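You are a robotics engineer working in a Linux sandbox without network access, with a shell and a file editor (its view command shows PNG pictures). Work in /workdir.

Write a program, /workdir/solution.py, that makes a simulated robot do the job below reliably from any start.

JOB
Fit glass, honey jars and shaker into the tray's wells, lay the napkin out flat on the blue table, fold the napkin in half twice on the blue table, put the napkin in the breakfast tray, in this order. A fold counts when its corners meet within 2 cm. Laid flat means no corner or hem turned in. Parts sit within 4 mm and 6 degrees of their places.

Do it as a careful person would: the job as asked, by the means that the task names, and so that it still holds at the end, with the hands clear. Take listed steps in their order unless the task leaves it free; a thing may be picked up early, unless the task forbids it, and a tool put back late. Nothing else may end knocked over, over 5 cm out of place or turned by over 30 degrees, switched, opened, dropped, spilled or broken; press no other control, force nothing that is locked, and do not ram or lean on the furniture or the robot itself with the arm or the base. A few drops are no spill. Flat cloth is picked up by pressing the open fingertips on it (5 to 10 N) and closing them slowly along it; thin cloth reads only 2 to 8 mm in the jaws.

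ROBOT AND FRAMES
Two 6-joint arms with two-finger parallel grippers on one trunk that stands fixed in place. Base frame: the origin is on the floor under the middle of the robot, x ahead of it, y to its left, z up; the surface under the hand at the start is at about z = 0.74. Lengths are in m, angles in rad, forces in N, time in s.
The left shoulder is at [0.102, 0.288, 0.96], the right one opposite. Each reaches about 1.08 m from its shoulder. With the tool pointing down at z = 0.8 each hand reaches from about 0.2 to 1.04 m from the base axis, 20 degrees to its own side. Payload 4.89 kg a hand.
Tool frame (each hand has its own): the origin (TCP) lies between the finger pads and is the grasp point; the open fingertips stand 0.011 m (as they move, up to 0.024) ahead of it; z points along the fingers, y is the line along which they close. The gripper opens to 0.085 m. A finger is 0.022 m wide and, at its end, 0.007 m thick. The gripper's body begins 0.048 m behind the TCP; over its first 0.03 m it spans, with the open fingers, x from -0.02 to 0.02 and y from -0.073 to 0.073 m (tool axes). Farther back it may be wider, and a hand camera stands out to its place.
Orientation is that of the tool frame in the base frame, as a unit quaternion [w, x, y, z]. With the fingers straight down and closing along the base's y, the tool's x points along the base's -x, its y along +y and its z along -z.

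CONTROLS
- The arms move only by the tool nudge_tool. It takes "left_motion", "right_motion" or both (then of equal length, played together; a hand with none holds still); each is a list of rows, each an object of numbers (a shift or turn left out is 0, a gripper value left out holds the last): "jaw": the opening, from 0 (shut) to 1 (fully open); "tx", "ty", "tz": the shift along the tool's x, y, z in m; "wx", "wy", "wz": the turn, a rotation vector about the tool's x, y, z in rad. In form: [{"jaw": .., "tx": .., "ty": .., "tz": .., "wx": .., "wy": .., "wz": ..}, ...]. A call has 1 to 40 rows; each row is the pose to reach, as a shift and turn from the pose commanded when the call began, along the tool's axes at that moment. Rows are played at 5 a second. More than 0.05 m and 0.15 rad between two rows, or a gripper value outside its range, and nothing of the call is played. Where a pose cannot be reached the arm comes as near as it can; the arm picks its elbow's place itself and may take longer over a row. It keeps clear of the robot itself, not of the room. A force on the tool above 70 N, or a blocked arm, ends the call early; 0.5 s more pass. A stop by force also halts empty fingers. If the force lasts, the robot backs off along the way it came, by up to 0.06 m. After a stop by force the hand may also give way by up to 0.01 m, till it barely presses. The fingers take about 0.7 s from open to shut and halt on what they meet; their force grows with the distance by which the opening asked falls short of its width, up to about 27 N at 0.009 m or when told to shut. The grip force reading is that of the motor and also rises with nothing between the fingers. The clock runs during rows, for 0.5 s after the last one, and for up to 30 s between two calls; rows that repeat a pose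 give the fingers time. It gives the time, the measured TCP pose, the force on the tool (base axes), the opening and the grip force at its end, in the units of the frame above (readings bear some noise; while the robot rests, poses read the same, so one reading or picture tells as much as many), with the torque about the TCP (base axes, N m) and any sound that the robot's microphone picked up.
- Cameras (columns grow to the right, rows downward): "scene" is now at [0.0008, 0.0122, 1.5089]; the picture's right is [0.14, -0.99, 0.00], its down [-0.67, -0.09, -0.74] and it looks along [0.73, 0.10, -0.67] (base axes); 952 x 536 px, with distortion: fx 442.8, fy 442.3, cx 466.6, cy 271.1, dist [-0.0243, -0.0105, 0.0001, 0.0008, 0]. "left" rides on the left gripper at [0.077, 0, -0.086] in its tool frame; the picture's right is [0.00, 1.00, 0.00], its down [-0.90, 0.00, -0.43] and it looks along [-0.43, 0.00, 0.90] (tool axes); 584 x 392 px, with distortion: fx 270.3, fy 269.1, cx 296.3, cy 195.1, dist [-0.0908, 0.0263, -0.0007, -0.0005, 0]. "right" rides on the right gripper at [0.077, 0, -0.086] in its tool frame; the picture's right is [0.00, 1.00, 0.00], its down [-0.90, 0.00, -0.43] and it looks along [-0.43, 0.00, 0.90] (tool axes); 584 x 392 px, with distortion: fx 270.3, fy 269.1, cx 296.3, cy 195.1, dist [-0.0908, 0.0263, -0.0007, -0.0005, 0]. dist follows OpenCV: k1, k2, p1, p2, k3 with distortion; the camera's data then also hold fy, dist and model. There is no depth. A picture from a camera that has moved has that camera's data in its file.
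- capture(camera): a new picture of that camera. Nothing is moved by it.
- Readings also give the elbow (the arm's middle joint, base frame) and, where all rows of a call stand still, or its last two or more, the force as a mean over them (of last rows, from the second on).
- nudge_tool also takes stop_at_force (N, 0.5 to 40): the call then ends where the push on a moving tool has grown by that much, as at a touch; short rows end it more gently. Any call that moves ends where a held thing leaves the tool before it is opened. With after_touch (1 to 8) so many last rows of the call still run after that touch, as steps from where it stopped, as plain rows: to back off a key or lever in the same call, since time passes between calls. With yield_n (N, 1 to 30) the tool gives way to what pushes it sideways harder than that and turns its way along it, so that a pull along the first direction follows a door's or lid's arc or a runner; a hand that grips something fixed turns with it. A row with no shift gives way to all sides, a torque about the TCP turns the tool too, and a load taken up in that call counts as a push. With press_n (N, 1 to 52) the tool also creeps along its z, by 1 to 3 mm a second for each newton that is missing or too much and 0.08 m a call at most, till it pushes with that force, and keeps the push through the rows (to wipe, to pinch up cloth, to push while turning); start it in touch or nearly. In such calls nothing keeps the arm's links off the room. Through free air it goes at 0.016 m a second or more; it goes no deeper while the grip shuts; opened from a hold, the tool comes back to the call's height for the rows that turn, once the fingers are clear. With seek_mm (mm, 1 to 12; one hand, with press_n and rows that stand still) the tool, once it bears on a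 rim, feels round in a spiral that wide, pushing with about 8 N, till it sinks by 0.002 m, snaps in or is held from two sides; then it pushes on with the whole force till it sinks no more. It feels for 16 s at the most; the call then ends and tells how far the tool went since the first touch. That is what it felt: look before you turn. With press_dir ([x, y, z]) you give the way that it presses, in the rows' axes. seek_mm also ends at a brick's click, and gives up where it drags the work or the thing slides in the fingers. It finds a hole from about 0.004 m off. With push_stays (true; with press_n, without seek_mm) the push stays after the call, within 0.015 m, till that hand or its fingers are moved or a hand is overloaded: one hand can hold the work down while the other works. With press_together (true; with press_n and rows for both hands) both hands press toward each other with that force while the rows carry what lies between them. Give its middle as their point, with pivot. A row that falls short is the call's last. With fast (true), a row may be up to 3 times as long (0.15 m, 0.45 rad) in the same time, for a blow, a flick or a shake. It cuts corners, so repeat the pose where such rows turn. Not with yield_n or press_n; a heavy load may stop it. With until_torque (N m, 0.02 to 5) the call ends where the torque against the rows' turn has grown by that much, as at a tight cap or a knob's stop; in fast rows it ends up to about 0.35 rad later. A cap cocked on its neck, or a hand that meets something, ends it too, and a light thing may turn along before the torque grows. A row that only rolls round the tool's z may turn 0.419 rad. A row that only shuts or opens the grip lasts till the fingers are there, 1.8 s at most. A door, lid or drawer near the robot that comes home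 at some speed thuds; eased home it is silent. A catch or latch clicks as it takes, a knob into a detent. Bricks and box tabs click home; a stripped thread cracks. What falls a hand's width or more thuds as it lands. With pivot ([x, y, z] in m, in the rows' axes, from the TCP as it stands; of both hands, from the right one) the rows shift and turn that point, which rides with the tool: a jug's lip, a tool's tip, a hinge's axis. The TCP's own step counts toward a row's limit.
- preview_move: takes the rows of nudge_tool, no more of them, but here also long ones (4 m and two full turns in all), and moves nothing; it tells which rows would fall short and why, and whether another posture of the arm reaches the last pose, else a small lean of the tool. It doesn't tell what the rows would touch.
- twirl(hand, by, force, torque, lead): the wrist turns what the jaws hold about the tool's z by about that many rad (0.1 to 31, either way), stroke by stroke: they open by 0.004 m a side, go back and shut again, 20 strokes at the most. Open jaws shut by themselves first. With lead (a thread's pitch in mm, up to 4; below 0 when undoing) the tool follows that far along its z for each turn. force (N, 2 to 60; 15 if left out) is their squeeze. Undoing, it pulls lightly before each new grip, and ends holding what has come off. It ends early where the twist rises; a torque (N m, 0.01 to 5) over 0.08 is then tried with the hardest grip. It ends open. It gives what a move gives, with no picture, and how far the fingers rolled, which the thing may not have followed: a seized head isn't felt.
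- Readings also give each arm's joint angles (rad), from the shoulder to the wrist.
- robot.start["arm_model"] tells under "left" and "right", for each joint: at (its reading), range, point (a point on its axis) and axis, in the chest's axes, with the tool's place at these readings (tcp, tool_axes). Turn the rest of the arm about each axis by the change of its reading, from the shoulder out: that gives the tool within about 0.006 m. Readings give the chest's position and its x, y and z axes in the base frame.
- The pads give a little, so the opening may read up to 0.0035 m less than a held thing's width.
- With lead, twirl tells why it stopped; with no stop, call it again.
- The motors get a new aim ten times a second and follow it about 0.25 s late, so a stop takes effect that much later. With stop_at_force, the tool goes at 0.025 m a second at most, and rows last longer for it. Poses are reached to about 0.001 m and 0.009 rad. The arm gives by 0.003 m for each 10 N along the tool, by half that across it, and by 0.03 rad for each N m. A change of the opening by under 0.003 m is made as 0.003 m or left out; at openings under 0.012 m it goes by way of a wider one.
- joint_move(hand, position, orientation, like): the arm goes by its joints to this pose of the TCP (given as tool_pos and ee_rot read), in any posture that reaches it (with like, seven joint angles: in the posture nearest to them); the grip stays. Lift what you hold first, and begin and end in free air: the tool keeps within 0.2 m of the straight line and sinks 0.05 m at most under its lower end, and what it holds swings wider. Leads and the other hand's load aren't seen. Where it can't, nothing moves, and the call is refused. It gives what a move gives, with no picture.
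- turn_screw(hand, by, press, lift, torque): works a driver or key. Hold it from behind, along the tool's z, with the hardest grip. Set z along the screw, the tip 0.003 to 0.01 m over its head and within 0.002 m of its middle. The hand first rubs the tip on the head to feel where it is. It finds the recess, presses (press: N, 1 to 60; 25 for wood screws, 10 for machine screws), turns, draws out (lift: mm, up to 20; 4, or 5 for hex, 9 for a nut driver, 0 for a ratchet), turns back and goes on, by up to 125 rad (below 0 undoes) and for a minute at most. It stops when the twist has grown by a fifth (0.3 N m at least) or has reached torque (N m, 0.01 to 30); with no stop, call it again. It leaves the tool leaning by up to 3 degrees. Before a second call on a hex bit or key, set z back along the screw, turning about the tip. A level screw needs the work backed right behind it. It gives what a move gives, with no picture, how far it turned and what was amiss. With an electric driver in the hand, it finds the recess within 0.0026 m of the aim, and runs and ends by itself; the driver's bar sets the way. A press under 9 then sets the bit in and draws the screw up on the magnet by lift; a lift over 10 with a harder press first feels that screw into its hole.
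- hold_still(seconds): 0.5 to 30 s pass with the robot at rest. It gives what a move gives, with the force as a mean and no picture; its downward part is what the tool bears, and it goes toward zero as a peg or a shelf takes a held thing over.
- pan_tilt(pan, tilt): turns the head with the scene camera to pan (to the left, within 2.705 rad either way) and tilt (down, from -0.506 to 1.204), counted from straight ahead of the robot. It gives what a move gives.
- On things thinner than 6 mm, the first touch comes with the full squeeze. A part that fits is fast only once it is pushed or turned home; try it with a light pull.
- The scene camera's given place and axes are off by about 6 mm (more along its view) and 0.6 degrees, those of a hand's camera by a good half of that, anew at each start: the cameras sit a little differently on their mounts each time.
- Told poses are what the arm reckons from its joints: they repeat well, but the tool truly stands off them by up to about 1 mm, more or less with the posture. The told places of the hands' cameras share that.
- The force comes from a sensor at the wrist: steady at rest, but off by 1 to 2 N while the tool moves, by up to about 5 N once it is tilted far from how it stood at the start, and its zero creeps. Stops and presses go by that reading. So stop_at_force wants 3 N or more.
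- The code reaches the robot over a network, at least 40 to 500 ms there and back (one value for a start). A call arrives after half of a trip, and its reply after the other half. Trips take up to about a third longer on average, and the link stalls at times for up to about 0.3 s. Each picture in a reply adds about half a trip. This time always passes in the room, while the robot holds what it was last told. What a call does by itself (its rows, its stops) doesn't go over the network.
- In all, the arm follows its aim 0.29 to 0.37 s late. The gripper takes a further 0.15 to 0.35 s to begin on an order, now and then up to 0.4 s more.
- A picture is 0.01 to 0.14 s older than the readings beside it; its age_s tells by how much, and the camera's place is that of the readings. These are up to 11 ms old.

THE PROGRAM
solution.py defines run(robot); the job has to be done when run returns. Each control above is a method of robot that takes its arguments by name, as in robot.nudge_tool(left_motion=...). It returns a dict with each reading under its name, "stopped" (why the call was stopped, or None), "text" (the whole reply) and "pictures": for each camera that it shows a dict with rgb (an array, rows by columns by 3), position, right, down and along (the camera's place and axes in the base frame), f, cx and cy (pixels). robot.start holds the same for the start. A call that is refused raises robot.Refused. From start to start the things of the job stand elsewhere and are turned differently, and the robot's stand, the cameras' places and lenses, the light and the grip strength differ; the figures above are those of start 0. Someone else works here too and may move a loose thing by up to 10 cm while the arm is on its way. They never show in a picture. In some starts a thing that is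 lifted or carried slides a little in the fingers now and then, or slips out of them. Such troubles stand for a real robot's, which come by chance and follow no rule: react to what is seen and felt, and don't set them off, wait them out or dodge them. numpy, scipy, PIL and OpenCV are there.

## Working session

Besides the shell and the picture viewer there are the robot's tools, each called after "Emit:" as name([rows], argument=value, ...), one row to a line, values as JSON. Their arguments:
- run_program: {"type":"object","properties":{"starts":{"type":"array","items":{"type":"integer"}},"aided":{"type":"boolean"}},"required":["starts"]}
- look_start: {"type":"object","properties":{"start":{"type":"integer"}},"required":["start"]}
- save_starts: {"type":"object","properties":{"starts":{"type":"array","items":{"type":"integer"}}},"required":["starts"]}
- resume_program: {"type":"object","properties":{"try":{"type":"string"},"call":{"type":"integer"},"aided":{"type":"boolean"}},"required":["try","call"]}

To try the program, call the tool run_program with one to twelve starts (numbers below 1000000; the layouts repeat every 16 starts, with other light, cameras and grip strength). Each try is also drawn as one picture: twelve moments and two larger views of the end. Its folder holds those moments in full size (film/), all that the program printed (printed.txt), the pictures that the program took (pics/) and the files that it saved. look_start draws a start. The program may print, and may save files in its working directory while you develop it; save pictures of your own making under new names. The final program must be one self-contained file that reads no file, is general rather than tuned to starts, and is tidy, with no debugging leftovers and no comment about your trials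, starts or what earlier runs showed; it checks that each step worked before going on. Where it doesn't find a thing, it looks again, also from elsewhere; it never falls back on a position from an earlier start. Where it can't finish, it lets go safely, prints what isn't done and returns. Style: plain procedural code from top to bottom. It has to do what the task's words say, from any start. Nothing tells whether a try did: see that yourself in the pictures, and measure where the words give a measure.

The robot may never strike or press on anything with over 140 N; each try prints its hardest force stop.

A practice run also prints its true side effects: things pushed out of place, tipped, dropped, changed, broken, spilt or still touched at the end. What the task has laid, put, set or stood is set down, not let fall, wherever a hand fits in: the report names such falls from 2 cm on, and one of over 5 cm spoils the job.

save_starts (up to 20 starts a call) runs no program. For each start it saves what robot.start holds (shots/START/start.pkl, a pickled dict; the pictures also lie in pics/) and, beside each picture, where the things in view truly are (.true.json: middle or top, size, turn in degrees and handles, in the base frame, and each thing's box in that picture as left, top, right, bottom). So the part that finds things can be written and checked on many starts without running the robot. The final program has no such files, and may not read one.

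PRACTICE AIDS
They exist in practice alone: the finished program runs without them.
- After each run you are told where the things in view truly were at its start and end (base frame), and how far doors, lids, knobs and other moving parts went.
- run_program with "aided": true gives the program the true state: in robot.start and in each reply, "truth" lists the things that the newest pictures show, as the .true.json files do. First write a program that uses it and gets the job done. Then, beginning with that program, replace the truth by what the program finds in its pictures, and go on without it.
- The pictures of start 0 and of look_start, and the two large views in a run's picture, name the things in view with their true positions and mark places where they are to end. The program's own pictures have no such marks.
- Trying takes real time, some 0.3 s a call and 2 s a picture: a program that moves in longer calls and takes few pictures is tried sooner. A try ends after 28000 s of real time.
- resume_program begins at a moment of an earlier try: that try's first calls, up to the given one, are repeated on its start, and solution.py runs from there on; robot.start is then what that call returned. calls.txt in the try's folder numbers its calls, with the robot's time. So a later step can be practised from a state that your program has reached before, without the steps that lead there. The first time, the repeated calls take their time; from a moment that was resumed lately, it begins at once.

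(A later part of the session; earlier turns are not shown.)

```bash
cd /workdir; ls; ls runs | tail -20; cat src/30_items.py
```

```text
dev
pics
runs
shots
solution.py
src
src_bak_040
src_bak_051
start0
v
064_start53
064_start54
064_start55
064_start56
064_start57
064_start58
064_start59
064_start60
065_start104721
065_start160012
065_start250002
065_start318003
065_start427300
065_start512005
065_start633334
065_start700007
065_start77771
065_start815528
065_start902121
065_start998010


# ---------------------------------------------------------------- glass, jars and shaker

# radius, height, and the height at which the thing is held
SHAPE = {'glass': (0.029, 0.085, 0.064), 'honey jar': (0.021, 0.06, 0.05), 'shaker': (0.015, 0.067, 0.052)}
# the round edge of the top: radius, upper and lower height
TOP_EDGE = {'glass': (0.0295, 0.085, 0.085), 'honey jar': (0.0198, 0.06, 0.056), 'shaker': (0.015, 0.059, 0.054)}
LEAST_RESPONSE = {'glass': 0.045, 'honey jar': 0.09, 'shaker': 0.16}


def well_place(k):
    return tray_point(W.tray, WELL_ROW, WELLS[k][1])


def waiting_place(k):
    """A place on the tray's open floor, in front of the well."""
    return tray_point(W.tray, WELL_ROW - 0.078, np.clip(WELLS[k][1], -0.07, 0.07))


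def likeness(view, kind, cells):
    """For each table cell, how much the picture looks like this kind of thing standing there."""
    radius, height, _ = SHAPE[kind]
    spokes = direction(np.arange(12) * np.pi / 6)
    facing = unit(view.at[:2] - cells) @ spokes.T

    def ring(image, r, heights):
        pixels = project(view, above(cells[:, None] + r * spokes, heights))
        return np.where(sample(view.free, pixels) > 0.99, sample(image, pixels), np.nan)

    def share(values, part, unseen):
        return np.quantile(np.nan_to_num(values, nan=unseen), part, axis=1)

    if kind == 'honey jar':
        lid = np.c_[ring(view.light, 0.006, height), ring(view.light, 0.015, height)]
        round_it = ring(view.light, radius + 0.005, height - 0.016 * (facing > 0))
        return share(round_it, 0.35, 0) - share(lid, 0.8, 9) - 3 * abs(share(ring(view.warmth, 0.01, height), 0.5, 9))
    pale_top = height if kind == 'glass' else 0.8 * height
    inside = np.concatenate([ring(view.pallor, 0.7 * radius, part * pale_top) for part in (0.3, 0.6, 0.9)], 1)
    round_it = ring(view.pallor, radius + 0.005, height * np.clip(0.5 - 2 * facing, 0, 1))
    tint = np.maximum(abs(share(ring(view.warmth, 0.5 * radius, 0.7 * height), 0.5, 9)) - (0.3 if kind == 'glass' else 0.12), 0)
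    return share(inside, 0.25, 0) - share(round_it, 0.65, 9) - 4 * tint


def top_response(view, kind, feet, axes):
    """How clearly the picture shows the round edge of the top, and the shaker's holes, for each of these feet."""
    radius, upper, lower = TOP_EDGE[kind]
    spokes = direction(np.arange(36) * np.pi / 18) @ axes[:, :2].T
    shows_side = spokes @ (view.at - feet.mean(0)) > radius
    points = feet[:, None] + radius * spokes + np.where(shows_side, lower, upper)[:, None] * axes[:, 2]
    pixels = project(view, points)
    inward = unit(project(view, points - 0.001 * spokes) - pixels)
    strength = edge_strength(view, view.pallor if kind == 'glass' else view.colour, pixels, inward)
    response = np.sqrt(np.maximum(strength, 0)).mean(1) ** 2
    if kind != 'shaker':
        return response
    tops = feet[:, None] + SHAPE[kind][1] * axes[:, 2]
    cap = [sample(view.light, project(view, tops + r * spokes)) for r in (0.0052, 0.003, 0.0074)]
    depth = np.minimum(np.minimum(cap[1], cap[2]), np.roll(cap[0], 3, 1)) - cap[0]
    return 0.3 * response + np.median(depth.reshape(-1, 6, 6), 1).max(1)


def fit_thing(view, kind, foot, sideways, heights=(0.0,), axes=np.eye(3), clarity=1.0):
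    """The foot of a thing, searched round a guess; None if its top is not seen there."""
    cell = 0.0008
    for _ in range(3):
        shifts = np.arange(-sideways, sideways + 1e-6, cell)
        feet = foot + np.stack(np.meshgrid(shifts, shifts, heights), -1).reshape(-1, 3) @ axes.T
        response = top_response(view, kind, feet, axes)
        foot, sideways, cell = feet[response.argmax()], 1.2 * cell, 0.4 * cell
        heights = np.arange(-3, 4) * 2 * cell if len(heights) > 1 else heights
    W.response = response.max()
    return foot if response.max() > clarity * LEAST_RESPONSE[kind] else None


def blank_out(view, kind, foot):
    """Marks the part of the picture that a known thing covers as unseen."""
    rim = foot[:2] + SHAPE[kind][0] * direction(np.arange(16) * np.pi / 8)
    outline = project(view, np.r_[above(rim, 0.0), above(rim, SHAPE[kind][1] + 0.004)])
    cv2.fillConvexPoly(view.free, cv2.convexHull(outline.astype(np.int32)), 0)


def spot_things(view, kinds):
    """Up to one standing thing for each of the kinds, as (kind, foot); those in the wells are left out."""
    cells = grid(*W.table, 0.004).reshape(-1, 2)
    cells = cells[sample(view.free, project(view, above(cells, 0.06))) > 0]
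    for k in W.filled:
        blank_out(view, WELLS[k][0], well_place(k))
    found = []
    for kind in ('honey jar', 'glass', 'shaker'):
        score, wanted = likeness(view, kind, cells), len(found) + kinds.count(kind)
        while len(found) < wanted and score.max() > 0.15:
            xy = cells[score.argmax()]
            score[np.linalg.norm(cells - xy, axis=1) < 0.03] = -1
            foot = above(xy, TRAY_FLOOR * (abs(in_tray_axes(xy)) < TRAY_SIZE / 2).all())
            foot = fit_thing(view, kind, foot, 0.018, clarity=0.5) if kind == 'shaker' else fit_thing(view, kind, foot, 0.008)
            if foot is not None:
                found.append((kind, foot))
                blank_out(view, kind, foot)
    return found


def survey(kind, attempt):
    """Looks for the things that are still out of their wells, from further places as long as some are missing."""
    kinds = [WELLS[k][0] for k in range(len(WELLS)) if k not in W.filled]
    spots = [W.table[0, 0], tray_point(W.tray, 0.0, -0.26)[1]] + np.array([[0.14, 0], [0.24, -0.08], [0.05, 0.02], [0.17, 0.2]])
    W.loose = []
    for spot in np.roll(spots, -attempt, 0):
        view = view_from('left', spot, 0.33)
        for new, foot in spot_things(view, kinds):
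            if all(np.linalg.norm(foot[:2] - known[:2]) > 0.025 for _, known in W.loose):
                W.loose.append((new, foot))
        if all([found for found, _ in W.loose].count(k) >= kinds.count(k) for k in kinds):
            break
    feet = [foot for found, foot in W.loose if found == kind]
    return min(feet, default=None, key=lambda foot: np.linalg.norm(foot[:2] - W.tray[:2]))


def standing_things(but):
    """What stands on the table or in a well, apart from the thing at that place, as (xy, radius, top)."""
    things = [(foot[:2], *SHAPE[kind][:2]) for kind, foot in W.loose if np.linalg.norm(foot[:2] - but[:2]) > 0.025]
    return things + [(well_place(k), SHAPE[WELLS[k][0]][0], SHAPE[WELLS[k][0]][1] + TRAY_FLOOR) for k in W.filled]


def gripper_points(opening):
    return np.array([point for box in gripper_boxes(opening) for point in product(*(np.linspace(*span, 4) for span in box))])


def room_for(points, things):
    """The least distance between the points and the standing things."""
    return min([np.maximum(np.linalg.norm(points[..., :2] - xy, axis=-1) - radius, points[..., 2] - W.table_z - top).min()
                for xy, radius, top in things], default=1.0)


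def best_heading(p, lean, opening, things, side):
    """The heading of the left hand at p, on one side of its arm, that leaves the fingers most room, and that room."""
    body, options = gripper_points(opening), []
    for heading in np.arange(-2.0, 2.0, 0.1):
        R = attitude(heading, lean)
        aside = side * (heading - arm_posture('left', p, R)[0])
        if aside > 0.2 and reachable('left', p, R) and reachable('left', p + 0.05 * UP, R):
            options.append((min(room_for(body @ R.T + p, things), 0.011) - 0.002 * aside, heading))
    return max(options, default=(-1.0, 0.0))


def plan_grip(kind, foot, well):
    """The side that the hand heads to, one lean for both ends of the way, and the headings at the thing and at the well."""
    radius, _, held_at = SHAPE[kind]
    plans = []
    for side in (-1, 1):
        for lean in (0.4, 0.47, 0.55, 0.65, 0.75, 0.9, 1.05, 1.2):
            room_here, here = best_heading(foot + held_at * UP, lean, 2 * radius + 0.018, standing_things(foot), side)
            room_there, there = best_heading(above(well_place(well), held_at + TRAY_FLOOR), lean, 2 * radius + 0.005,
                                             standing_things(foot), side)
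            plans.append((min(room_here, room_there) - 0.006 * lean + 0.001 * side * way_round('left'), side, lean, here, there))
    if max(plans)[0] < -0.5:
        raise GiveUp(f'the {kind} or its well is out of reach')
    return max(plans)[1:]


def arm_sweep(start, end):
    """The turn of the left arm about its shoulder that takes its hand from one place to the other."""
    return turn(z=bearing(end[:2] - W.shoulder['left'][:2]) - bearing(start[:2] - W.shoulder['left'][:2]))


def carrying_way(kind, start, end, R):
    """The foot's way as two lists of points: low over the table to the tray's side, and from there over its rim."""
    radius, _, held_at = SHAPE[kind]
    things, rim = standing_things(start), TRAY_RIM + 0.016
    if (abs(in_tray_axes(start)) < TRAY_SIZE / 2).all():
        height = rim if in_tray_axes(start)[0] > WELL_ROW - 0.03 else TRAY_FLOOR + 0.01
        return [], [above(start, height), above(end, height)]
    foot_ring = np.c_[radius * direction(np.arange(16) * np.pi / 8), np.zeros(16)]
    body = np.r_[gripper_points(2 * radius) @ R.T + held_at * UP, foot_ring]
    wanted = min(0.012, room_for(body + above(start, 0.009), things) - 0.001)

    def clear(way):
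        return all(room_for(point + body @ arm_sweep(start, point).T, things) > wanted
                   for a, b in zip(way, way[1:]) for point in np.linspace(a, b, 14))

    def length(way):
        return np.linalg.norm(way[0] - start[:2]) + np.linalg.norm(way[1] - way[0]) + 2 * np.linalg.norm(end - way[1])

    gates = [tray_point(W.tray, along, -TRAY_SIZE[1] / 2 - radius - 0.015) for along in np.arange(-0.1, 0.05, 0.024)]
    gates = [gate for gate in gates if clear([above(gate, 0.009), above(gate, rim), above(end, rim)])]
    vias = start[:2] + grid((-0.15, -0.09), (0.1, 0.13), 0.03).reshape(-1, 2)
    ways = [(via, gate) for via in vias for gate in gates
            if on_table(via, 0.04) and via[0] < max(start[0], gate[0]) + 0.001 and in_tray_axes(via)[1] < in_tray_axes(gate)[1]]
    for via, gate in sorted(ways, key=length):
        low = [above(xy, 0.009) for xy in (start, via, gate)]
        if clear(low):
            return low, [above(gate, rim), above(end, rim)]
    height = next(h for h in np.arange(rim, 0.2, 0.008) if h > 0.11 or clear([above(start, h), above(end, h)]))
    return [], [above(start, height), above(end, height)]


def holds(kind):
    return abs(width('left') - 2 * SHAPE[kind][0] + 0.001) < 0.005


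def grasp_thing(kind, foot, R):
    """Takes hold of a standing thing; returns its foot, axes and look in the tool frame, or None if it is no longer there."""
    radius, _, held_at = SHAPE[kind]
    move(left=(above(foot, 0.135), R, 2 * radius + 0.018))
    foot = fit_thing(take_picture('left'), kind, foot, 0.018)
    if foot is None or move(left=(foot + (held_at + 0.04) * UP, R)) or move(left=(foot + held_at * UP, R), stop=6):
        return None
    foot = fit_thing(take_picture('left'), kind, foot, 0.006)
    if foot is None:
        return None
    if np.linalg.norm(foot[:2] - pose('left')[0][:2]) > 0.0015:
        move(left=(foot + held_at * UP, R))
    set_jaws(left=0.0)
    foot = fit_thing(take_picture('left'), kind, foot, 0.004, clarity=0.6)
    if foot is None or not holds(kind):
        return None
    p, R = pose('left')
    return SimpleNamespace(foot=R.T @ (foot - p) * [1, 0, 1], axes=R.T, seen=R.T @ (foot - p))


def foot_in_hand(grip):
    return pose('left')[0] + pose('left')[1] @ grip.foot


def grip_kept(kind, grip, view):
    """Whether the thing is still where it was taken: it has neither slid in the fingers nor left them."""
    p, R = pose('left')
    foot = fit_thing(view, kind, p + R @ grip.seen, 0.005, axes=R @ grip.axes, clarity=0.6)
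    dbg('edge kept', kind, None if foot is None else foot - p - R @ grip.seen, W.response)
    return holds(kind) and foot is not None and np.linalg.norm(foot - p - R @ grip.seen) < 0.0028


def bring_foot(grip, place, R):
    """Moves the held thing's foot to a place, and takes out what the first move leaves over."""
    for _ in range(2):
        if np.linalg.norm(foot_in_hand(grip) - place) > 0.0005 and move(left=(place - R @ grip.foot, R)):
            return False
    return True


def lower_foot(grip, height):
    """Lowers the held thing until it touches; returns the height of its foot."""
    p, R = pose('left')
    move(left=(p + (W.table_z + height - 0.006 - foot_in_hand(grip)[2]) * UP, R), step=0.003, stop=5)
    return foot_in_hand(grip)[2] - W.table_z


def let_go(kind):
    set_jaws(left=max(2 * SHAPE[kind][0], width('left')) + 0.005)
    move(left=(above(pose('left')[0], 0.14), pose('left')[1]))


def carry_to_tray(kind, well, grip, R):
    """Carries the thing to the open floor before its well, where its attitude is R; returns whether the grip held."""
    foot, start = foot_in_hand(grip), pose('left')[1]
    low, high = carrying_way(kind, foot, waiting_place(well), start)
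    legs = [[(point, arm_sweep(foot, point) @ start) for point in low],
            [(high[0], arm_sweep(foot, high[0]) @ start), (high[1], R)]]
    for leg in filter(None, legs):
        stopped = move(step=0.026, left=[(point - held @ grip.foot, held) for point, held in leg])
        view = take_picture('left')
        if stopped or not grip_kept(kind, grip, view):
            return False
    tray = fit_tray(view, W.tray)
    if tray is not None:
        W.tray = tray
    return tray is not None


def insert_thing(kind, well, grip, R):
    """Puts the held thing into its well; returns whether it went in. If not, it is brought back over the open floor."""
    def cross_to(place, height):
        move(step=0.026, left=[(above(xy, height) - R @ grip.foot, R) for xy in (foot_in_hand(grip), place)])

    cross_to(well_place(well), WELL_TOP + 0.012)
    if bring_foot(grip, above(well_place(well), WELL_TOP + 0.006), R) and grip_kept(kind, grip, take_picture('left')):
        if lower_foot(grip, TRAY_FLOOR) > TRAY_FLOOR + 0.007 and holds(kind):
            play({'left': [(*pose('left'), None)] * 2}, press_n=8, seek_mm=6, press_dir=list(map(float, -pose('left')[1][2])))
            lower_foot(grip, TRAY_FLOOR)
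        if foot_in_hand(grip)[2] - W.table_z < TRAY_FLOOR + 0.007:
            return True
    if holds(kind):
        cross_to(waiting_place(well), WELL_TOP + 0.032)
    return False


def sits_in_well(view, well):
    kind, place = WELLS[well][0], above(well_place(well), TRAY_FLOOR)
    foot = fit_thing(view, kind, place, 0.006, np.arange(-0.004, 0.021, 0.004))
    return (foot is not None and np.linalg.norm(foot[:2] - place[:2]) < 0.004 and abs(foot[2] - place[2]) < 0.009
            and likeness(view, kind, foot[None, :2])[0] > 0)


def fit_into_well(well):
    kind = WELLS[well][0]
    for attempt in range(8):
        farthest = max(np.linalg.norm(well_place(k) - W.shoulder['left'][:2]) for k in range(well, len(WELLS)))
        if farthest > 1.02:
            shift_tray(1.005 - farthest)
            continue
        foot = survey(kind, attempt)
        if foot is None:
            continue
        side, lean, here, there = plan_grip(kind, foot, well)
        roll_over('left', side)
        move(left=(above(foot, 0.19), attitude(here, lean)))
        grip, inserted = grasp_thing(kind, foot, attitude(here, lean)), False
        if grip is not None:
            on_flat = in_tray_axes(foot)[0] < WELL_ROW - 0.03 or in_tray_axes(foot)[1] < -TRAY_SIZE[1] / 2
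            R = attitude(there, lean)
            inserted = carry_to_tray(kind, well, grip, R) and on_flat and insert_thing(kind, well, grip, R)
            if not inserted and holds(kind):
                lower_foot(grip, 0.0)
        let_go(kind)
        if not (inserted and sits_in_well(take_picture('left'), well)):
            find_tray()
            if grip is None or not sits_in_well(view_from('left', well_place(well) - [0.03, 0.0], 0.22), well):
                continue
        W.filled.append(well)
        return
    raise GiveUp(f'the {kind} is not in its well')
```

```bash
cd /workdir; ls runs/065_start160012; cat runs/065_start160012/printed.txt; ls runs/065_start160012/pics | wc -l; cat dev/mk.sh; cat dev/cl.py; cat dev/final.py
```

```text
calls.txt
film
film.png
pics
printed.txt
solution.py
Stopped: the shaker is not in its well. Not done: fit glass, honey jars and shaker into the tray's wells; lay the napkin out flat; fold the napkin twice; put the napkin in the tray; leave the tray in its place.
240
#!/bin/bash
cd /workdir; cat src/*.py dev/wrap.py "$@" > solution.py; python3 -c "import ast;ast.parse(open('solution.py').read())"; date
def truth_napkin():
    return [t for t in W.truth or [] if t['name'] == 'napkin'][0]
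def gaps(tag=''):
    try:
        t = truth_napkin(); c = np.array(t['own_corners'])[:, :2]; d = np.linalg.norm(c[:, None] - c, axis=2)
        if tag == 'fold1': print(tag, W.calls, np.round(np.sort(d[np.triu_indices(4, 1)])[:2] * 1000).astype(int).tolist(), end='; ')
        else: print(tag, W.calls, 'gap %.3f' % d.max(), end='; ')
    except IndexError: pass
import glob,re,ast,builtins,collections
out=[]
for f in sorted(glob.glob('/workdir/src/*.py')):
    for l in open(f):
        t=l.strip()
        if t.startswith(('dbg(','gaps(','W.response',"print('items'","print('flat'")): continue
        out.append(l)
s=''.join(out); open('/workdir/solution.py','w').write(s)
tree=ast.parse(s)
loads=collections.Counter(n.id for n in ast.walk(tree) if isinstance(n,ast.Name) and isinstance(n.ctx,ast.Load))
defined=set()
for n in ast.walk(tree):
    if isinstance(n,(ast.FunctionDef,ast.ClassDef)): defined.add(n.name)
    elif isinstance(n,ast.Name) and isinstance(n.ctx,ast.Store): defined.add(n.id)
    elif isinstance(n,ast.arg): defined.add(n.arg)
    elif isinstance(n,ast.alias): defined.add(n.asname or n.name)
    elif isinstance(n,ast.ExceptHandler) and n.name: defined.add(n.name)
print('unused',[d for d in defined if not loads[d] and d not in('_','run')])
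print('undefined',[d for d in loads if d not in defined and not hasattr(builtins,d)])
for fn in [n for n in ast.walk(tree) if isinstance(n,ast.FunctionDef)]:
    st={n.id for n in ast.walk(fn) if isinstance(n,ast.Name) and isinstance(n.ctx,ast.Store)}|{a.arg for a in fn.args.args}
    ld={n.id for n in ast.walk(fn) if isinstance(n,ast.Name) and isinstance(n.ctx,ast.Load)}
    if st-ld-{'_'}: print(fn.name,'unused locals',st-ld-{'_'})
at=collections.defaultdict(set)
for n in ast.walk(tree):
    if isinstance(n,ast.Attribute) and isinstance(n.value,ast.Name) and n.value.id=='W': at[n.attr].add(type(n.ctx).__name__)
print('W odd',{k:v for k,v in at.items() if len(v)<2})
print(len(out),'lines; longest',max(map(len,out)), 'over 130:',sum(len(l)>131 for l in out))
```

```bash
cd /workdir; cat src/10_core.py src/20_tray.py src/90_run.py; cat dev/wrap.py
```

```text
"""Sets a breakfast tray: glass, jars and shaker into the wells, then the napkin is spread, folded twice and laid in.

The left hand carries the things and checks each one with its camera. Both hands pinch up the napkin by two corners and
lay it out. For each fold, and for the way to the tray, one end is slid over the table's near edge and gripped there.
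"""
from itertools import product
from types import SimpleNamespace

import cv2
import numpy as np
from scipy.ndimage import gaussian_filter1d, map_coordinates, maximum_filter1d
from scipy.optimize import least_squares
from scipy.spatial.transform import Rotation

SIDE = {'left': 1, 'right': -1}
FULL_OPEN = 0.085
UP = np.array([0.0, 0.0, 1.0])

W = SimpleNamespace()  # the robot, its newest readings and all that has been measured


class GiveUp(Exception):
    """A step that cannot be finished."""


# ---------------------------------------------------------------- geometry

def turn(x=0.0, y=0.0, z=0.0):
    return Rotation.from_rotvec([x, y, z]).as_matrix()


def wrap(angle):
    return (angle + np.pi) % (2 * np.pi) - np.pi


def unit(v):
    return np.asarray(v, float) / (np.linalg.norm(v, axis=-1, keepdims=True) + 1e-12)


def direction(angle):
    return np.stack([np.cos(angle), np.sin(angle)], -1)


def bearing(v):
    return np.arctan2(v[1], v[0])


def above(xy, height):
    """The point or points this high over the table."""
    xy = np.asarray(xy, float)[..., :2]
    return np.concatenate([xy, np.broadcast_to(W.table_z + np.asarray(height), xy.shape[:-1])[..., None]], -1)


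def attitude(heading, lean=0.0, bank=0.0):
    """Fingers down, the camera's side toward heading; lean swings the fingers that way, bank to its left."""
    return turn(z=heading) @ turn(bank, -lean) @ np.diag([1.0, -1.0, -1.0])


def attitude_angles(R):
    z, w = Rotation.from_matrix(R @ np.diag([1.0, -1.0, -1.0])).as_quat()[2:]
    heading = 2 * np.arctan2(z, w)
    swing = Rotation.from_matrix(turn(z=-heading) @ R @ np.diag([1.0, -1.0, -1.0])).as_rotvec()
    return np.array([heading, -swing[1], swing[0]])


def arm_posture(hand, p, R):
    """For a tool pose: bearing of the arm's plane, the forearm's far end, and the roll of the last joint."""
    wrist = p - 0.242 * R[:, 2] - W.shoulder[hand]
    across = max(np.hypot(*wrist[:2]), 0.14)
    plane = bearing(wrist) + SIDE[hand] * np.arcsin(0.134 / across)
    sideways = np.array([-np.sin(plane), np.cos(plane), 0.0])
    link = unit(np.cross(sideways, R[:, 2]))
    forearm_end = W.shoulder[hand] + wrist + 0.1 * link + SIDE[hand] * 0.134 * sideways
    return plane, forearm_end, np.arctan2(np.cross(link, R[:, 0]) @ R[:, 2], link @ R[:, 0])


def stretch(hand, p, R):
    """How near the arm is to its full length: 1 is the limit."""
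    return np.linalg.norm(arm_posture(hand, np.asarray(p, float), R)[1] - W.shoulder[hand]) / 0.805


def within_reach(hand, p, R, limit=0.99):
    """The place, drawn toward the shoulder as far as the arm needs it in this attitude."""
    p = np.array(p, float)
    while stretch(hand, p, R) > limit:
        p[:2] -= 0.003 * unit(p[:2] - W.shoulder[hand][:2])
    return p


def way_round(hand):
    """1 if the hand is rolled so that it can head to the left of its arm's plane, -1 if to the right."""
    return 1 if arm_posture(hand, *pose(hand))[2] > 0 else -1


def reachable(hand, p, R):
    """Whether the arm gets there with its forearm high, or else no more than a little beyond the table's side."""
    _, forearm_end, roll = arm_posture(hand, np.asarray(p, float), R)
    beside = max(forearm_end[1] - W.table[1, 1], W.table[0, 1] - 0.2 - forearm_end[1])
    return stretch(hand, p, R) < 1 and abs(roll) < 2.97 and (beside < 0.06 or forearm_end[2] > W.table_z + 0.33)


# ---------------------------------------------------------------- moving

def pose(hand):
    w, x, y, z = W.now[hand + '_ee_rot']
    return np.array(W.now[hand + '_tool_pos']), Rotation.from_quat([x, y, z, w]).as_matrix()


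def width(hand):
    return W.now[hand + '_width']


def play(paths, **options):
    """Plays rows of (position, attitude, opening or None) for each hand; returns why it was stopped, if it was."""
    count, first = len(next(iter(paths.values()))), 0
    while first < count:
        last, motions = min(count, first + 40), {}
        for hand, path in paths.items():
            p0, R0 = path[first - 1][:2] if first else pose(hand)
            motions[hand] = []
            for k in range(first, last):
                p, R, opening = path[k]
                swing = Rotation.from_matrix(R0.T @ R).as_rotvec()
                if np.linalg.norm(swing) > 2.9:
                    last = k
                    break
                row = dict(zip(('tx', 'ty', 'tz', 'wx', 'wy', 'wz'), map(float, (*(R0.T @ (p - p0)), *swing))))
                if opening is not None:
                    row['jaw'] = float(np.clip(opening / FULL_OPEN, 0, 1))
                motions[hand].append(row)
        W.now.update(W.robot.nudge_tool(**{h + '_motion': m[:last - first] for h, m in motions.items()}, **options))
        if W.now['stopped']:
            return W.now['stopped']
        first = last
        if 'press_n' not in options and any(np.linalg.norm(pose(h)[0] - path[first - 1][0]) > 0.012 for h, path in paths.items()):
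            return 'fell short'
    return None


def unwound(hand, p, R):
    """Attitude angles with the heading taken inside the range that the last joint can roll through."""
    angles = attitude_angles(R)
    plane, _, roll = arm_posture(hand, p, R)
    middle = plane + np.pi - roll
    angles[0] = middle + wrap(angles[0] - middle)
    return angles


def rows_between(hand, start, goal, count):
    """Rows from one pose to another, bent toward the shoulder where the arm would be too short on the way."""
    a0, a1, rows = unwound(hand, *start[:2]), unwound(hand, *goal[:2]), []
    limit = max(1.0, stretch(hand, *start[:2]), stretch(hand, *goal[:2])) + 1e-6
    for t in np.arange(1, count + 1) / count:
        R = attitude(*(a0 + (a1 - a0) * t))
        rows.append((within_reach(hand, start[0] + (goal[0] - start[0]) * t, R, limit), R, goal[2] if len(goal) > 2 else None))
    return rows


def move(step=0.042, stop=None, **routes):
    """Takes each named hand through its list of (position, attitude[, opening]); both keep time with each other."""
    routes = {hand: route if isinstance(route, list) else [route] for hand, route in routes.items()}
    paths, here = {hand: [] for hand in routes}, {hand: pose(hand) for hand in routes}
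    for leg in zip(*routes.values()):
        goals, count = dict(zip(routes, leg)), 1
        for hand, goal in goals.items():
            swing = unwound(hand, *goal[:2]) - unwound(hand, *here[hand][:2])
            count = int(np.ceil(max(count, np.linalg.norm(goal[0] - here[hand][0]) / step, np.linalg.norm(swing) / 0.14)))
        for hand, goal in goals.items():
            places = [here[hand][0]] + [row[0] for row in rows_between(hand, here[hand], goal, count)]
            count *= 2 if np.linalg.norm(np.diff(places, axis=0), axis=1).max() > 0.048 else 1
        for hand, goal in goals.items():
            paths[hand] += rows_between(hand, here[hand], goal, count)
        here = goals
    return play(paths, **({'stop_at_force': stop} if stop else {}))


def roll_over(hand, side):
    """Rolls the hand round, close to the body, if it is to head to the other side of its arm."""
    if way_round(hand) != side:
        p = above([0.55, 0.3 * SIDE[hand]], 0.28)
        plane = arm_posture(hand, p, attitude(0.0))[0]
        move(**{hand: [(p, attitude(plane - 0.8 * side)), (p, attitude(plane + 0.8 * side))]})


def set_jaws(**openings):
    return play({hand: [(*pose(hand), opening)] for hand, opening in openings.items()})


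def rise(hands, by):
    return move(**{hand: (pose(hand)[0] + by * UP, pose(hand)[1]) for hand in hands})


# ---------------------------------------------------------------- cameras

def take_picture(camera):
    return prepare(W.robot.capture(camera=camera)['pictures'][camera], camera)


def prepare(picture, camera):
    """Adds the feature images, and for a hand camera the part of the picture that the gripper leaves free."""
    rgb = cv2.GaussianBlur(picture['rgb'].astype(np.float32), (0, 0), 0.8) * W.gain[camera] + 6
    view = SimpleNamespace(
        camera=camera, rgb=rgb, colour=np.log(rgb), light=np.log(rgb.sum(2)), pallor=np.log(rgb.min(2)),
        warmth=(rgb[..., 0] - rgb[..., 2]) / (rgb[..., 0] + rgb[..., 2]),
        told_at=np.array(picture['position']), told_axes=np.array([picture[k] for k in ('right', 'down', 'along')]).T,
        focal=np.array([picture['f'], picture.get('fy', picture['f'])]), centre=np.array([picture['cx'], picture['cy']]),
        dist=np.array(picture.get('dist', np.zeros(5))), free=np.ones(rgb.shape[:2], np.uint8))
    remount(view, W.mount[camera])
    if camera in SIDE:
        view.tool = pose(camera)
        for box in gripper_boxes(width(camera)):
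            corners = np.array(np.meshgrid(*box)).reshape(3, -1).T @ view.tool[1].T + view.tool[0]
            cv2.fillConvexPoly(view.free, cv2.convexHull(project(view, corners).astype(np.int32)), 0)
        view.free = cv2.erode(view.free, np.ones((7, 7), np.uint8))
    return view


def balance_colours(camera):
    """Sets the camera's colour gains so that the blue table always looks the same."""
    W.gain[camera] = np.ones(3, np.float32)
    view = take_picture(camera)
    bluest = view.rgb[view.warmth < min(-0.08, 0.7 * np.percentile(view.warmth, 3))] - 6
    if len(bluest) > 5000:
        gain = np.array([0.48, 0.74, 1.0]) / np.median(bluest, 0)
        W.gain[camera] = np.clip(gain / gain.mean(), 0.75, 1.33).astype(np.float32)


def fingertip(opening):
    """How far the fingertips stand ahead of the TCP."""
    return np.interp(opening, [0, 0.02, 0.04, 0.06, FULL_OPEN], [0.0245, 0.0245, 0.023, 0.0195, 0.011])


def gripper_boxes(opening):
    """The gripper as boxes of (x, y, z) ranges in the tool frame."""
    tip, half = fingertip(opening), opening / 2
    boxes = [((-0.02, 0.02), (-0.025, 0.025), (-0.07, -0.058))]
    for s in (1, -1):
        boxes += [((-0.011, 0.011), (s * half, s * (half + 0.007)), (tip - 0.039, tip)),
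                  ((-0.009, 0.009), (s * half, s * (half + 0.014)), (tip - 0.039, tip - 0.011)),
                  ((-0.014, 0.014), (s * half, s * (half + 0.032)), (tip - 0.056, tip - 0.04)),
                  ((-0.02, 0.02), (s * min(half, 0.032), s * (half + 0.02)), (-0.07, tip - 0.044)),
                  ((-0.014, 0.014), (s * half, s * 0.075), (-0.07, tip - 0.056))]
    return boxes


def remount(view, mount):
    """Applies a correction of the camera's place: a shift and a turn in its own axes."""
    view.at = view.told_at + view.told_axes @ mount[:3]
    view.axes = view.told_axes @ turn(*mount[3:6])
    return view


def project(view, points):
    local = (np.asarray(points, float) - view.at) @ view.axes
    x, y = np.moveaxis(local[..., :2] / np.maximum(local[..., 2:], 1e-3), -1, 0)
    k1, k2, p1, p2, k3 = view.dist
    r2 = np.minimum(x * x + y * y, 2.5)
    radial = 1 + r2 * (k1 + r2 * (k2 + r2 * k3))
    bent = [x * radial + 2 * p1 * x * y + p2 * (r2 + 2 * x * x), y * radial + p1 * (r2 + 2 * y * y) + 2 * p2 * x * y]
    return np.clip(view.centre + view.focal * np.stack(bent, -1), -5000, 5000)


def sample(image, pixels, outside=0.0):
    return map_coordinates(image, [pixels[..., 1], pixels[..., 0]], order=1, cval=outside)


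def grid(low, high, cell):
    return np.stack(np.meshgrid(np.arange(low[0], high[0], cell), np.arange(low[1], high[1], cell), indexing='ij'), -1)


def edge_strength(view, image, pixels, normal):
    """How much the feature grows across each pixel; for a colour image, how much the colour changes."""
    steps = [sample(layer, pixels + 0.7 * normal, np.nan) - sample(layer, pixels - 0.7 * normal, np.nan)
             for layer in np.moveaxis(np.atleast_3d(image), 2, 0)]
    strength = steps[0] if len(steps) == 1 else np.sqrt(np.mean(np.square(steps), 0))
    return np.nan_to_num(strength) * (sample(view.free, pixels) > 0.99)


def fit_edges(model, guess, spread, reaches, contrast=0.035):
    """Fits a model to the edges in its pictures.

    model(x) lists curves as (view, feature image, points, the same points shifted to where the feature is higher).
    Returns the parameters and, for each curve, how many of its points lie on an edge and how many are in sight.
    """
    guess, spread = np.array(guess, float), np.array(spread, float)
    x = guess.copy()
    for reach in reaches:
        found = []
        for view, image, points, shifted in model(x):
            pixels = project(view, points)
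            along = unit(np.gradient(pixels, axis=0))
            normal = np.stack([along[:, 1], -along[:, 0]], -1)
            normal *= np.sign(((project(view, shifted) - pixels) * normal).sum(1))[:, None]
            offsets = np.arange(-reach, reach + 0.01, 0.5)
            line = pixels[:, None] + offsets[:, None] * normal[:, None]
            slope = edge_strength(view, image, line, normal[:, None])
            best = np.clip(slope.argmax(1), 1, len(offsets) - 2)
            before, peak, after = (slope[np.arange(len(best)), best + k] for k in (-1, 0, 1))
            offset = offsets[best] + 0.25 * np.clip((after - before) / np.maximum(2 * peak - before - after, 1e-6), -2, 2)
            in_sight = sample(view.free, pixels) > 0.99
            found.append((pixels + offset[:, None] * normal, normal, in_sight & (peak > contrast), in_sight))

        def misses(x):
            return [((project(view, points) - edge) * normal).sum(1)[good]
                    for (view, _, points, _), (edge, normal, good, _) in zip(model(x), found)]

        x = least_squares(lambda x: np.concatenate([0.3 * (x - guess) / spread, *misses(x)]), x, x_scale=spread,
                          loss='cauchy', f_scale=max(0.6, reach / 5), max_nfev=8).x
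    return x, np.array([(abs(m) < 1.2).sum() for m in misses(x)]), np.array([f[3].sum() for f in found])


def edge_line(view, image, start, end, higher, count=24):
    points = np.linspace(start, end, count)
    return view, image, points, points + 1e-3 * np.asarray(higher)


def edge_ring(view, image, centre, radius, outward, axes=np.eye(3), arc=(0, 2 * np.pi), count=40):
    spokes = direction(np.linspace(*arc, count, endpoint=False)) @ axes[:, :2].T
    return view, image, centre + radius * spokes, centre + (radius + 1e-3 * outward) * spokes


def calibrate_on_fingers(hand):
    """Finds where the hand's camera really sits from the pale sides of the open finger pads."""
    view = take_picture(hand)
    view.free[:] = 1
    p, R = view.tool
    inner = width(hand) / 2 + 0.0019

    def model(mount):
        remount(view, np.r_[mount, 0, 0, 0])
        curves = []
        for s in (1, -1):
            a, b = s * inner, s * (inner + 0.0051)
            for start, end, higher, count in (((a, 0.004), (a, -0.026), (s, 0), 24), ((b, -0.005), (b, -0.026), (-s, 0), 16),
                                              ((a + s * 0.001, -0.028), (b - s * 0.001, -0.028), (0, 1), 8)):
                ends = p + R @ [0.011, *start], p + R @ [0.011, *end]
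                curves.append(edge_line(view, view.light, *ends, R @ [0, *higher], count))
        return curves

    def contrast(mount):
        return sum(sample(view.light, project(view, 2 * shifted - points)).mean()
                   - sample(view.light, project(view, 3 * points - 2 * shifted)).mean()
                   for _, _, points, shifted in model(mount))

    shifts = np.arange(-0.009, 0.0091, 0.0015)
    guess = max(([x, y, z] for x in shifts for y in shifts for z in shifts), key=contrast)
    mount, on_edge, total = fit_edges(model, guess, [0.004] * 3, (4, 2))
    if on_edge.sum() > 0.6 * total.sum():
        W.mount[hand] = np.r_[mount, 0, 0, 0]


# ---------------------------------------------------------------- table and tray

TRAY_SIZE, TRAY_RIM, TRAY_WALL, TRAY_FLOOR = np.array([0.332, 0.26]), 0.03, 0.008, 0.006
WELL_ROW, WELL_TOP = 0.12, 0.0235
WELLS = (('glass', -0.0862, 0.029), ('honey jar', -0.0191, 0.022), ('honey jar', 0.042, 0.022), ('shaker', 0.097, 0.016))


def is_blue(view):
    return (view.warmth < -0.12) & (view.rgb[..., 2] > 1.08 * view.rgb[..., 1])


def is_yellow(view):
    red, green, blue = np.moveaxis(view.rgb, 2, 0)
    return (green > 1.75 * blue) & (red > 0.92 * green) & (green > 0.66 * red)


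def seen_from_above(view, image, cells, height=0.0):
    """The image as a map over the given table cells, 0 where the camera does not see."""
    return sample(image.astype(np.float32) * view.free, project(view, above(cells, height)))


def patches(view, mask, cells, height=0.0):
    """The table cells that the mask covers, without specks."""
    covered = seen_from_above(view, mask, cells, height) > 0.5
    return cv2.morphologyEx(covered.astype(np.uint8), cv2.MORPH_OPEN, np.ones((3, 3)))


def find_table(view):
    """Near and far corner of the blue table top."""
    cells = grid((0.35, -0.9), (1.5, 1.0), 0.005)
    blue = patches(view, is_blue(view) & (view.warmth < -0.22), cells)
    count, labels, stats, _ = cv2.connectedComponentsWithStats(blue)
    if count < 2 or stats[1:, 4].max() < 4000:
        return None
    top = labels == 1 + stats[1:, 4].argmax()
    xs, ys = cells[top.sum(1) > 50, 0, 0], cells[0, top.sum(0) > 16, 1]
    return np.array([[xs[0], ys[0]], [xs[-1], ys[-1]]])


def on_table(xy, margin=0.0):
    return ((xy[..., :2] > W.table[0] + margin) & (xy[..., :2] < W.table[1] - margin)).all(-1)


def spot_tray(view):
    """Rough (x, y, turn) of the tray: the rectangle that holds most wood and has most blue round it."""
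    cells = grid(W.table[0] - 0.05, W.table[1] + 0.05, 0.005)
    wood = seen_from_above(view, (view.warmth > 0.05) & ~is_yellow(view), cells, 0.025) * on_table(cells, -0.02)
    evidence = (wood - seen_from_above(view, is_blue(view), cells, 0.025)).astype(np.float32)
    offsets, best = grid((-0.25, -0.25), (0.251, 0.251), 0.005), (0.0, None)
    for yaw in np.radians(np.arange(-45, 46, 2.5)):
        beyond = (abs(offsets @ turn(z=yaw)[:2, :2]) - TRAY_SIZE / 2).max(-1)
        score = cv2.filter2D(evidence, -1, (beyond < 0) - 1.0 * ((beyond > 0) & (beyond < 0.02)), borderType=cv2.BORDER_CONSTANT)
        if score.max() > best[0]:
            best = score.max(), np.r_[cells.reshape(-1, 2)[score.argmax()], yaw]
    return best[1] if best[0] * 0.005 ** 2 > 0.4 * TRAY_SIZE.prod() else None


def tray_point(tray, along, across):
    return tray[:2] + turn(z=tray[2])[:2, :2] @ [along, across]


def in_tray_axes(xy):
    return (xy[..., :2] - W.tray[:2]) @ turn(z=W.tray[2])[:2, :2]


def tray_curves(view, tray, wells):
    """The tray's outline and the rims of the given wells."""
    curves, axes = [], turn(z=tray[2])
    for k, s in ((0, 1), (0, -1), (1, 1), (1, -1)):
        outward, half = s * axes[:, k], 0.45 * TRAY_SIZE[1 - k] * axes[:, 1 - k]
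        middle = above(tray[:2], 0.0) + outward * TRAY_SIZE[k] / 2
        middle[2] += TRAY_RIM * ((view.told_at - middle) @ outward < 0)
        curves.append(edge_line(view, view.warmth, middle - half, middle + half, -outward, 32))
    for k in wells:
        curves.append(edge_ring(view, view.light, above(tray_point(tray, WELL_ROW, WELLS[k][1]), WELL_TOP), WELLS[k][2], 1))
    return curves


def fit_tray(view, guess, reaches=(8, 4, 2)):
    """The tray's (x, y, turn) to a fraction of a millimetre, or None if it is not near the guess."""
    empty = [k for k in range(len(WELLS)) if k not in W.filled]
    tray, on_edge, in_sight = fit_edges(lambda x: tray_curves(view, x, empty), guess, [0.02, 0.02, 0.1], reaches)
    fits = on_edge[:2].sum() >= 12 and on_edge[2:].sum() >= 25 and on_edge.sum() > 0.5 * in_sight.sum()
    return tray if fits else None


def viewpoint(hand, xy, height, lean=0.6, heading=None):
    """The tool pose that has the hand's camera this high over xy, or as near as the arm reaches."""
    if heading is None:
        plane = arm_posture(hand, above(xy, height), attitude(bearing(xy - W.shoulder[hand][:2]), lean))[0]
        heading = plane + 0.3 * way_round(hand)
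    R = attitude(heading, lean)
    return within_reach(hand, above(xy, height) - R @ [0.077, 0, -0.086], R), R, FULL_OPEN


def view_from(hand, *place, **how):
    move(**{hand: viewpoint(hand, *place, **how)})
    return take_picture(hand)


def find_tray():
    """Looks for the tray with the head, then measures it with the left hand's camera."""
    for attempt in range(3):
        rough = spot_tray(take_picture('scene'))
        centre = rough[:2] if rough is not None else W.table.mean(0) + [0, 0.3 - 0.2 * attempt]
        view = view_from('left', centre + [-0.03 - 0.03 * attempt, 0.0], 0.34 + 0.02 * attempt)
        rough = spot_tray(view)
        tray = None if rough is None else fit_tray(view, rough)
        if tray is not None:
            W.tray = tray
            return view
    raise GiveUp('the tray was not found')


def calibrate_on_tray():
    """Finds the left camera's tilt on its mount, and the table's height, from views of the tray from different sides."""
    pads = np.array([0.0, 0.028, 0.095])

    def mount(tilt):
        return np.r_[W.mount['left'][:3] + pads - turn(*tilt) @ pads, tilt]

    def model(x):
        W.table_z = x[6]
        return [curve for view in views for curve in tray_curves(remount(view, mount(x[:3])), x[3:6], range(len(WELLS)))]

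    for _ in range(3):
        rough = spot_tray(take_picture('scene'))
        centre = rough[:2] if rough is not None else W.table.mean(0)
        views = [view_from('left', centre + [-0.15, 0.0], 0.33, lean=0.0, heading=np.pi + 0.3), find_tray()]
        views.append(view_from('left', tray_point(W.tray, 0.07, 0.0), 0.2))
        guess = np.r_[0, 0, 0, W.tray, W.table_z]
        x, on_edge, in_sight = fit_edges(model, guess, [0.004] * 3 + [0.02, 0.02, 0.1, 0.005], (8, 4, 2, 2))
        if (on_edge.reshape(len(views), -1).sum(1) > 0.5 * in_sight.reshape(len(views), -1).sum(1)).all():
            W.mount['left'], W.tray, W.table_z = mount(x[:3]), x[3:6], x[6]
            return
        W.table_z = guess[6]
    raise GiveUp('the tray could not be measured')


def shift_tray(by):
    """Draws the tray toward the robot, or pushes it back, with the open fingertips against its near wall."""
    way, before = np.sign(by), W.tray[0]
    touch = (TRAY_WALL - TRAY_SIZE[0]) / 2 - way * (TRAY_WALL / 2 + 0.011)

    def station(along, height):
        return (*tips_at(tray_point(W.tray, touch + along, 0.0), height, attitude(np.pi + W.tray[2]), FULL_OPEN), FULL_OPEN)

    clear = -0.012 * way
    if not (move(left=[station(clear, 0.16), station(clear, 0.05)]) or move(left=station(clear, 0.017), stop=6)):
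        move(left=station(by, 0.017), step=0.005, stop=25)
        move(left=(pose('left')[0] - [0.008 * way, 0, 0], pose('left')[1]))
    rise(['left'], 0.15)
    find_tray()
    W.tray_drawn += before - W.tray[0]


# ---------------------------------------------------------------- the job

def get_ready():
    """Calibrates the cameras and measures table and tray."""
    move(right=(above([0.68, -0.15], 0.28), attitude(np.pi), FULL_OPEN),
         left=(above([0.68, 0.3], 0.28), attitude(np.pi), FULL_OPEN))
    for hand in SIDE:
        balance_colours(hand)
        calibrate_on_fingers(hand)
    move(right=(above([0.48, -0.5], 0.3), attitude(np.pi)), left=(above([0.5, 0.45], 0.3), attitude(np.pi)))
    for pan in (None, 0.1, -0.2, 0.4):
        if pan is not None:
            W.now.update(W.robot.pan_tilt(pan=pan, tilt=0.75))
        balance_colours('scene')
        view = take_picture('scene')
        W.table = find_table(view)
        if W.table is not None:
            W.napkin = W.table.mean(0)
            napkin_outline(view)
            return calibrate_on_tray()
    raise GiveUp('the blue table was not found')


def let_go_safely():
    """Sets down whatever is still held and takes the hands up."""
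    holding = [hand for hand in SIDE if W.now[hand + '_grasp_force'] > 8 and 0.0006 < width(hand) < 0.07]
    if holding:
        move(step=0.005, stop=5, **{hand: (above(pose(hand)[0], 0.03), pose(hand)[1]) for hand in holding})
        set_jaws(**{hand: width(hand) + 0.008 for hand in holding})
    move(**{hand: (above(p, max(0.22, p[2] - W.table_z)), R) for hand, (p, R) in zip(SIDE, map(pose, SIDE))})


def set_napkin():
    """Spreads and folds the napkin and lays it in the tray; begins again if the folds are not true."""
    for _ in range(3):
        W.done = 1
        outline = lay_flat()
        print('flat', W.calls, end='; ')
        W.done = 2
        for number in (1, 2):
            outline = None if outline is None else fold(outline, number)
        if outline is not None:
            W.done = 3
            if put_in_tray(outline):
                return
    W.done = 2
    raise GiveUp('the folds did not come out true')


def do_the_job():
    """Takes the steps in their order and counts them in W.done."""
    get_ready()
    for well in range(len(WELLS)):
        fit_into_well(well)
    W.done = 1
    print('items', W.calls, end='; '); W.cloth = True
    measure_front_edge()
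    set_napkin()
    W.done = 4
    if W.tray_drawn > 0.02:
        shift_tray(W.tray_drawn)


def run(robot):
    steps = ("fit glass, honey jars and shaker into the tray's wells", 'lay the napkin out flat', 'fold the napkin twice',
             'put the napkin in the tray', 'leave the tray in its place')
    W.robot, W.now = robot, dict(robot.start)
    W.shoulder = {hand: np.add(W.now['chest position'], robot.start['arm_model'][hand]['point'][0]) for hand in SIDE}
    W.mount = {camera: np.zeros(6) for camera in ('left', 'right', 'scene')}
    W.gain, W.table_z, W.filled, W.loose, W.tray_drawn, W.done = {}, 0.74, [], [], 0.0, 0
    try:
        do_the_job()
        print('The job is done.')
    except (GiveUp, robot.Refused, ValueError, IndexError, cv2.error) as reason:
        print(f'Stopped: {reason}. Not done: {"; ".join(steps[W.done:])}.')
    let_go_safely()


# ===== development wrapper
import pickle as _pk, time as _tm, traceback as _tb
LOG = []; _LF = open('dev.txt', 'w'); W.truth = None
def dbg(*a):
    _LF.write(' '.join(str(np.round(x, 4).tolist()) if isinstance(x, (np.ndarray, np.floating)) else str(x) for x in a) + '\n'); _LF.flush()
def _state(): return _pk.loads(_pk.dumps({k: x for k, x in vars(W).items() if k not in ('robot', 'now', 'truth')}))
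def _who():
    return '<'.join(f.name for f in _tb.extract_stack()[::-1] if f.name not in ('_who', 'take_picture', 'play', 'move', 'run', '_main', 'view_from', '_traced') and f.filename.endswith('solution.py'))[:60]
def _truth():
    out = []
    for t in W.truth or []:
        if t['name'] == 'napkin': out.append(f"napkin open {t['lies_open']} top {t['top_z']} corners {t['own_corners']}")
        elif 'foot_top_z' in t and not W.__dict__.get('cloth'): out.append(f"{t['name'][:5]} {t['centre'][:2]} z {t['foot_top_z'][0]}" + (f" TILT {t['tilt']}" if t['tilt'] > 1 else ''))
    return '; '.join(out)
def take_picture(camera):
    r = W.robot.capture(camera=camera); W.truth = r.get('truth'); W.calls = W.__dict__.get('calls', 0) + 1
    LOG.append(dict(tag=_who(), camera=camera, pic=r['pictures'][camera], truth=W.truth, now={k: x for k, x in W.now.items() if k not in ('pictures', 'truth')}, state=_state()))
    dbg(f'[{W.calls}] PIC', len(LOG) - 1, camera, _who(), _truth())
    return prepare(r['pictures'][camera], camera)
class _Spy:
    def __init__(s, r): s.r = r; s.start = r.start; s.Refused = r.Refused
    def __getattr__(s, name):
        f = getattr(s.r, name)
        if name == 'capture': return f
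        def _traced(**kw):
            t = _tm.time(); r = f(**kw); W.calls = W.__dict__.get('calls', 0) + 1
            hs = [h for h in SIDE if h + '_motion' in kw]
            dbg(f'[{W.calls}]', name[:5], len(kw[hs[0] + '_motion']) if hs else '', _who().split('<')[0], 't', r.get('clock'), {k: v for k, v in kw.items() if 'motion' not in k} or '',
                *[f"{h[0]} {r[h + '_tool_pos']} w {r[h + '_width']}" for h in hs], (r['stopped'] or '')[:110], *[l for l in r['text'].split('\n') if 'sound' in l.lower() or 'heard' in l.lower()], *['SHORT ' + l[:5] + l[57:150] for l in r['text'].split('\n') if 'out of reach' in l])
            STATES[W.calls] = _state()
            return r
        return _traced
STATES = {}
_main = run
def run(robot):
    try:
        _main(_Spy(robot))
    except GiveUp as e:
        print('GIVEUP', e); dbg('GIVEUP', e)
    except Exception:
        print('CRASH', _tb.format_exc()[-300:]); dbg(_tb.format_exc())
    finally:
        _pk.dump(LOG, open('log.pkl', 'wb')); _pk.dump(STATES, open('states.pkl', 'wb'))
```

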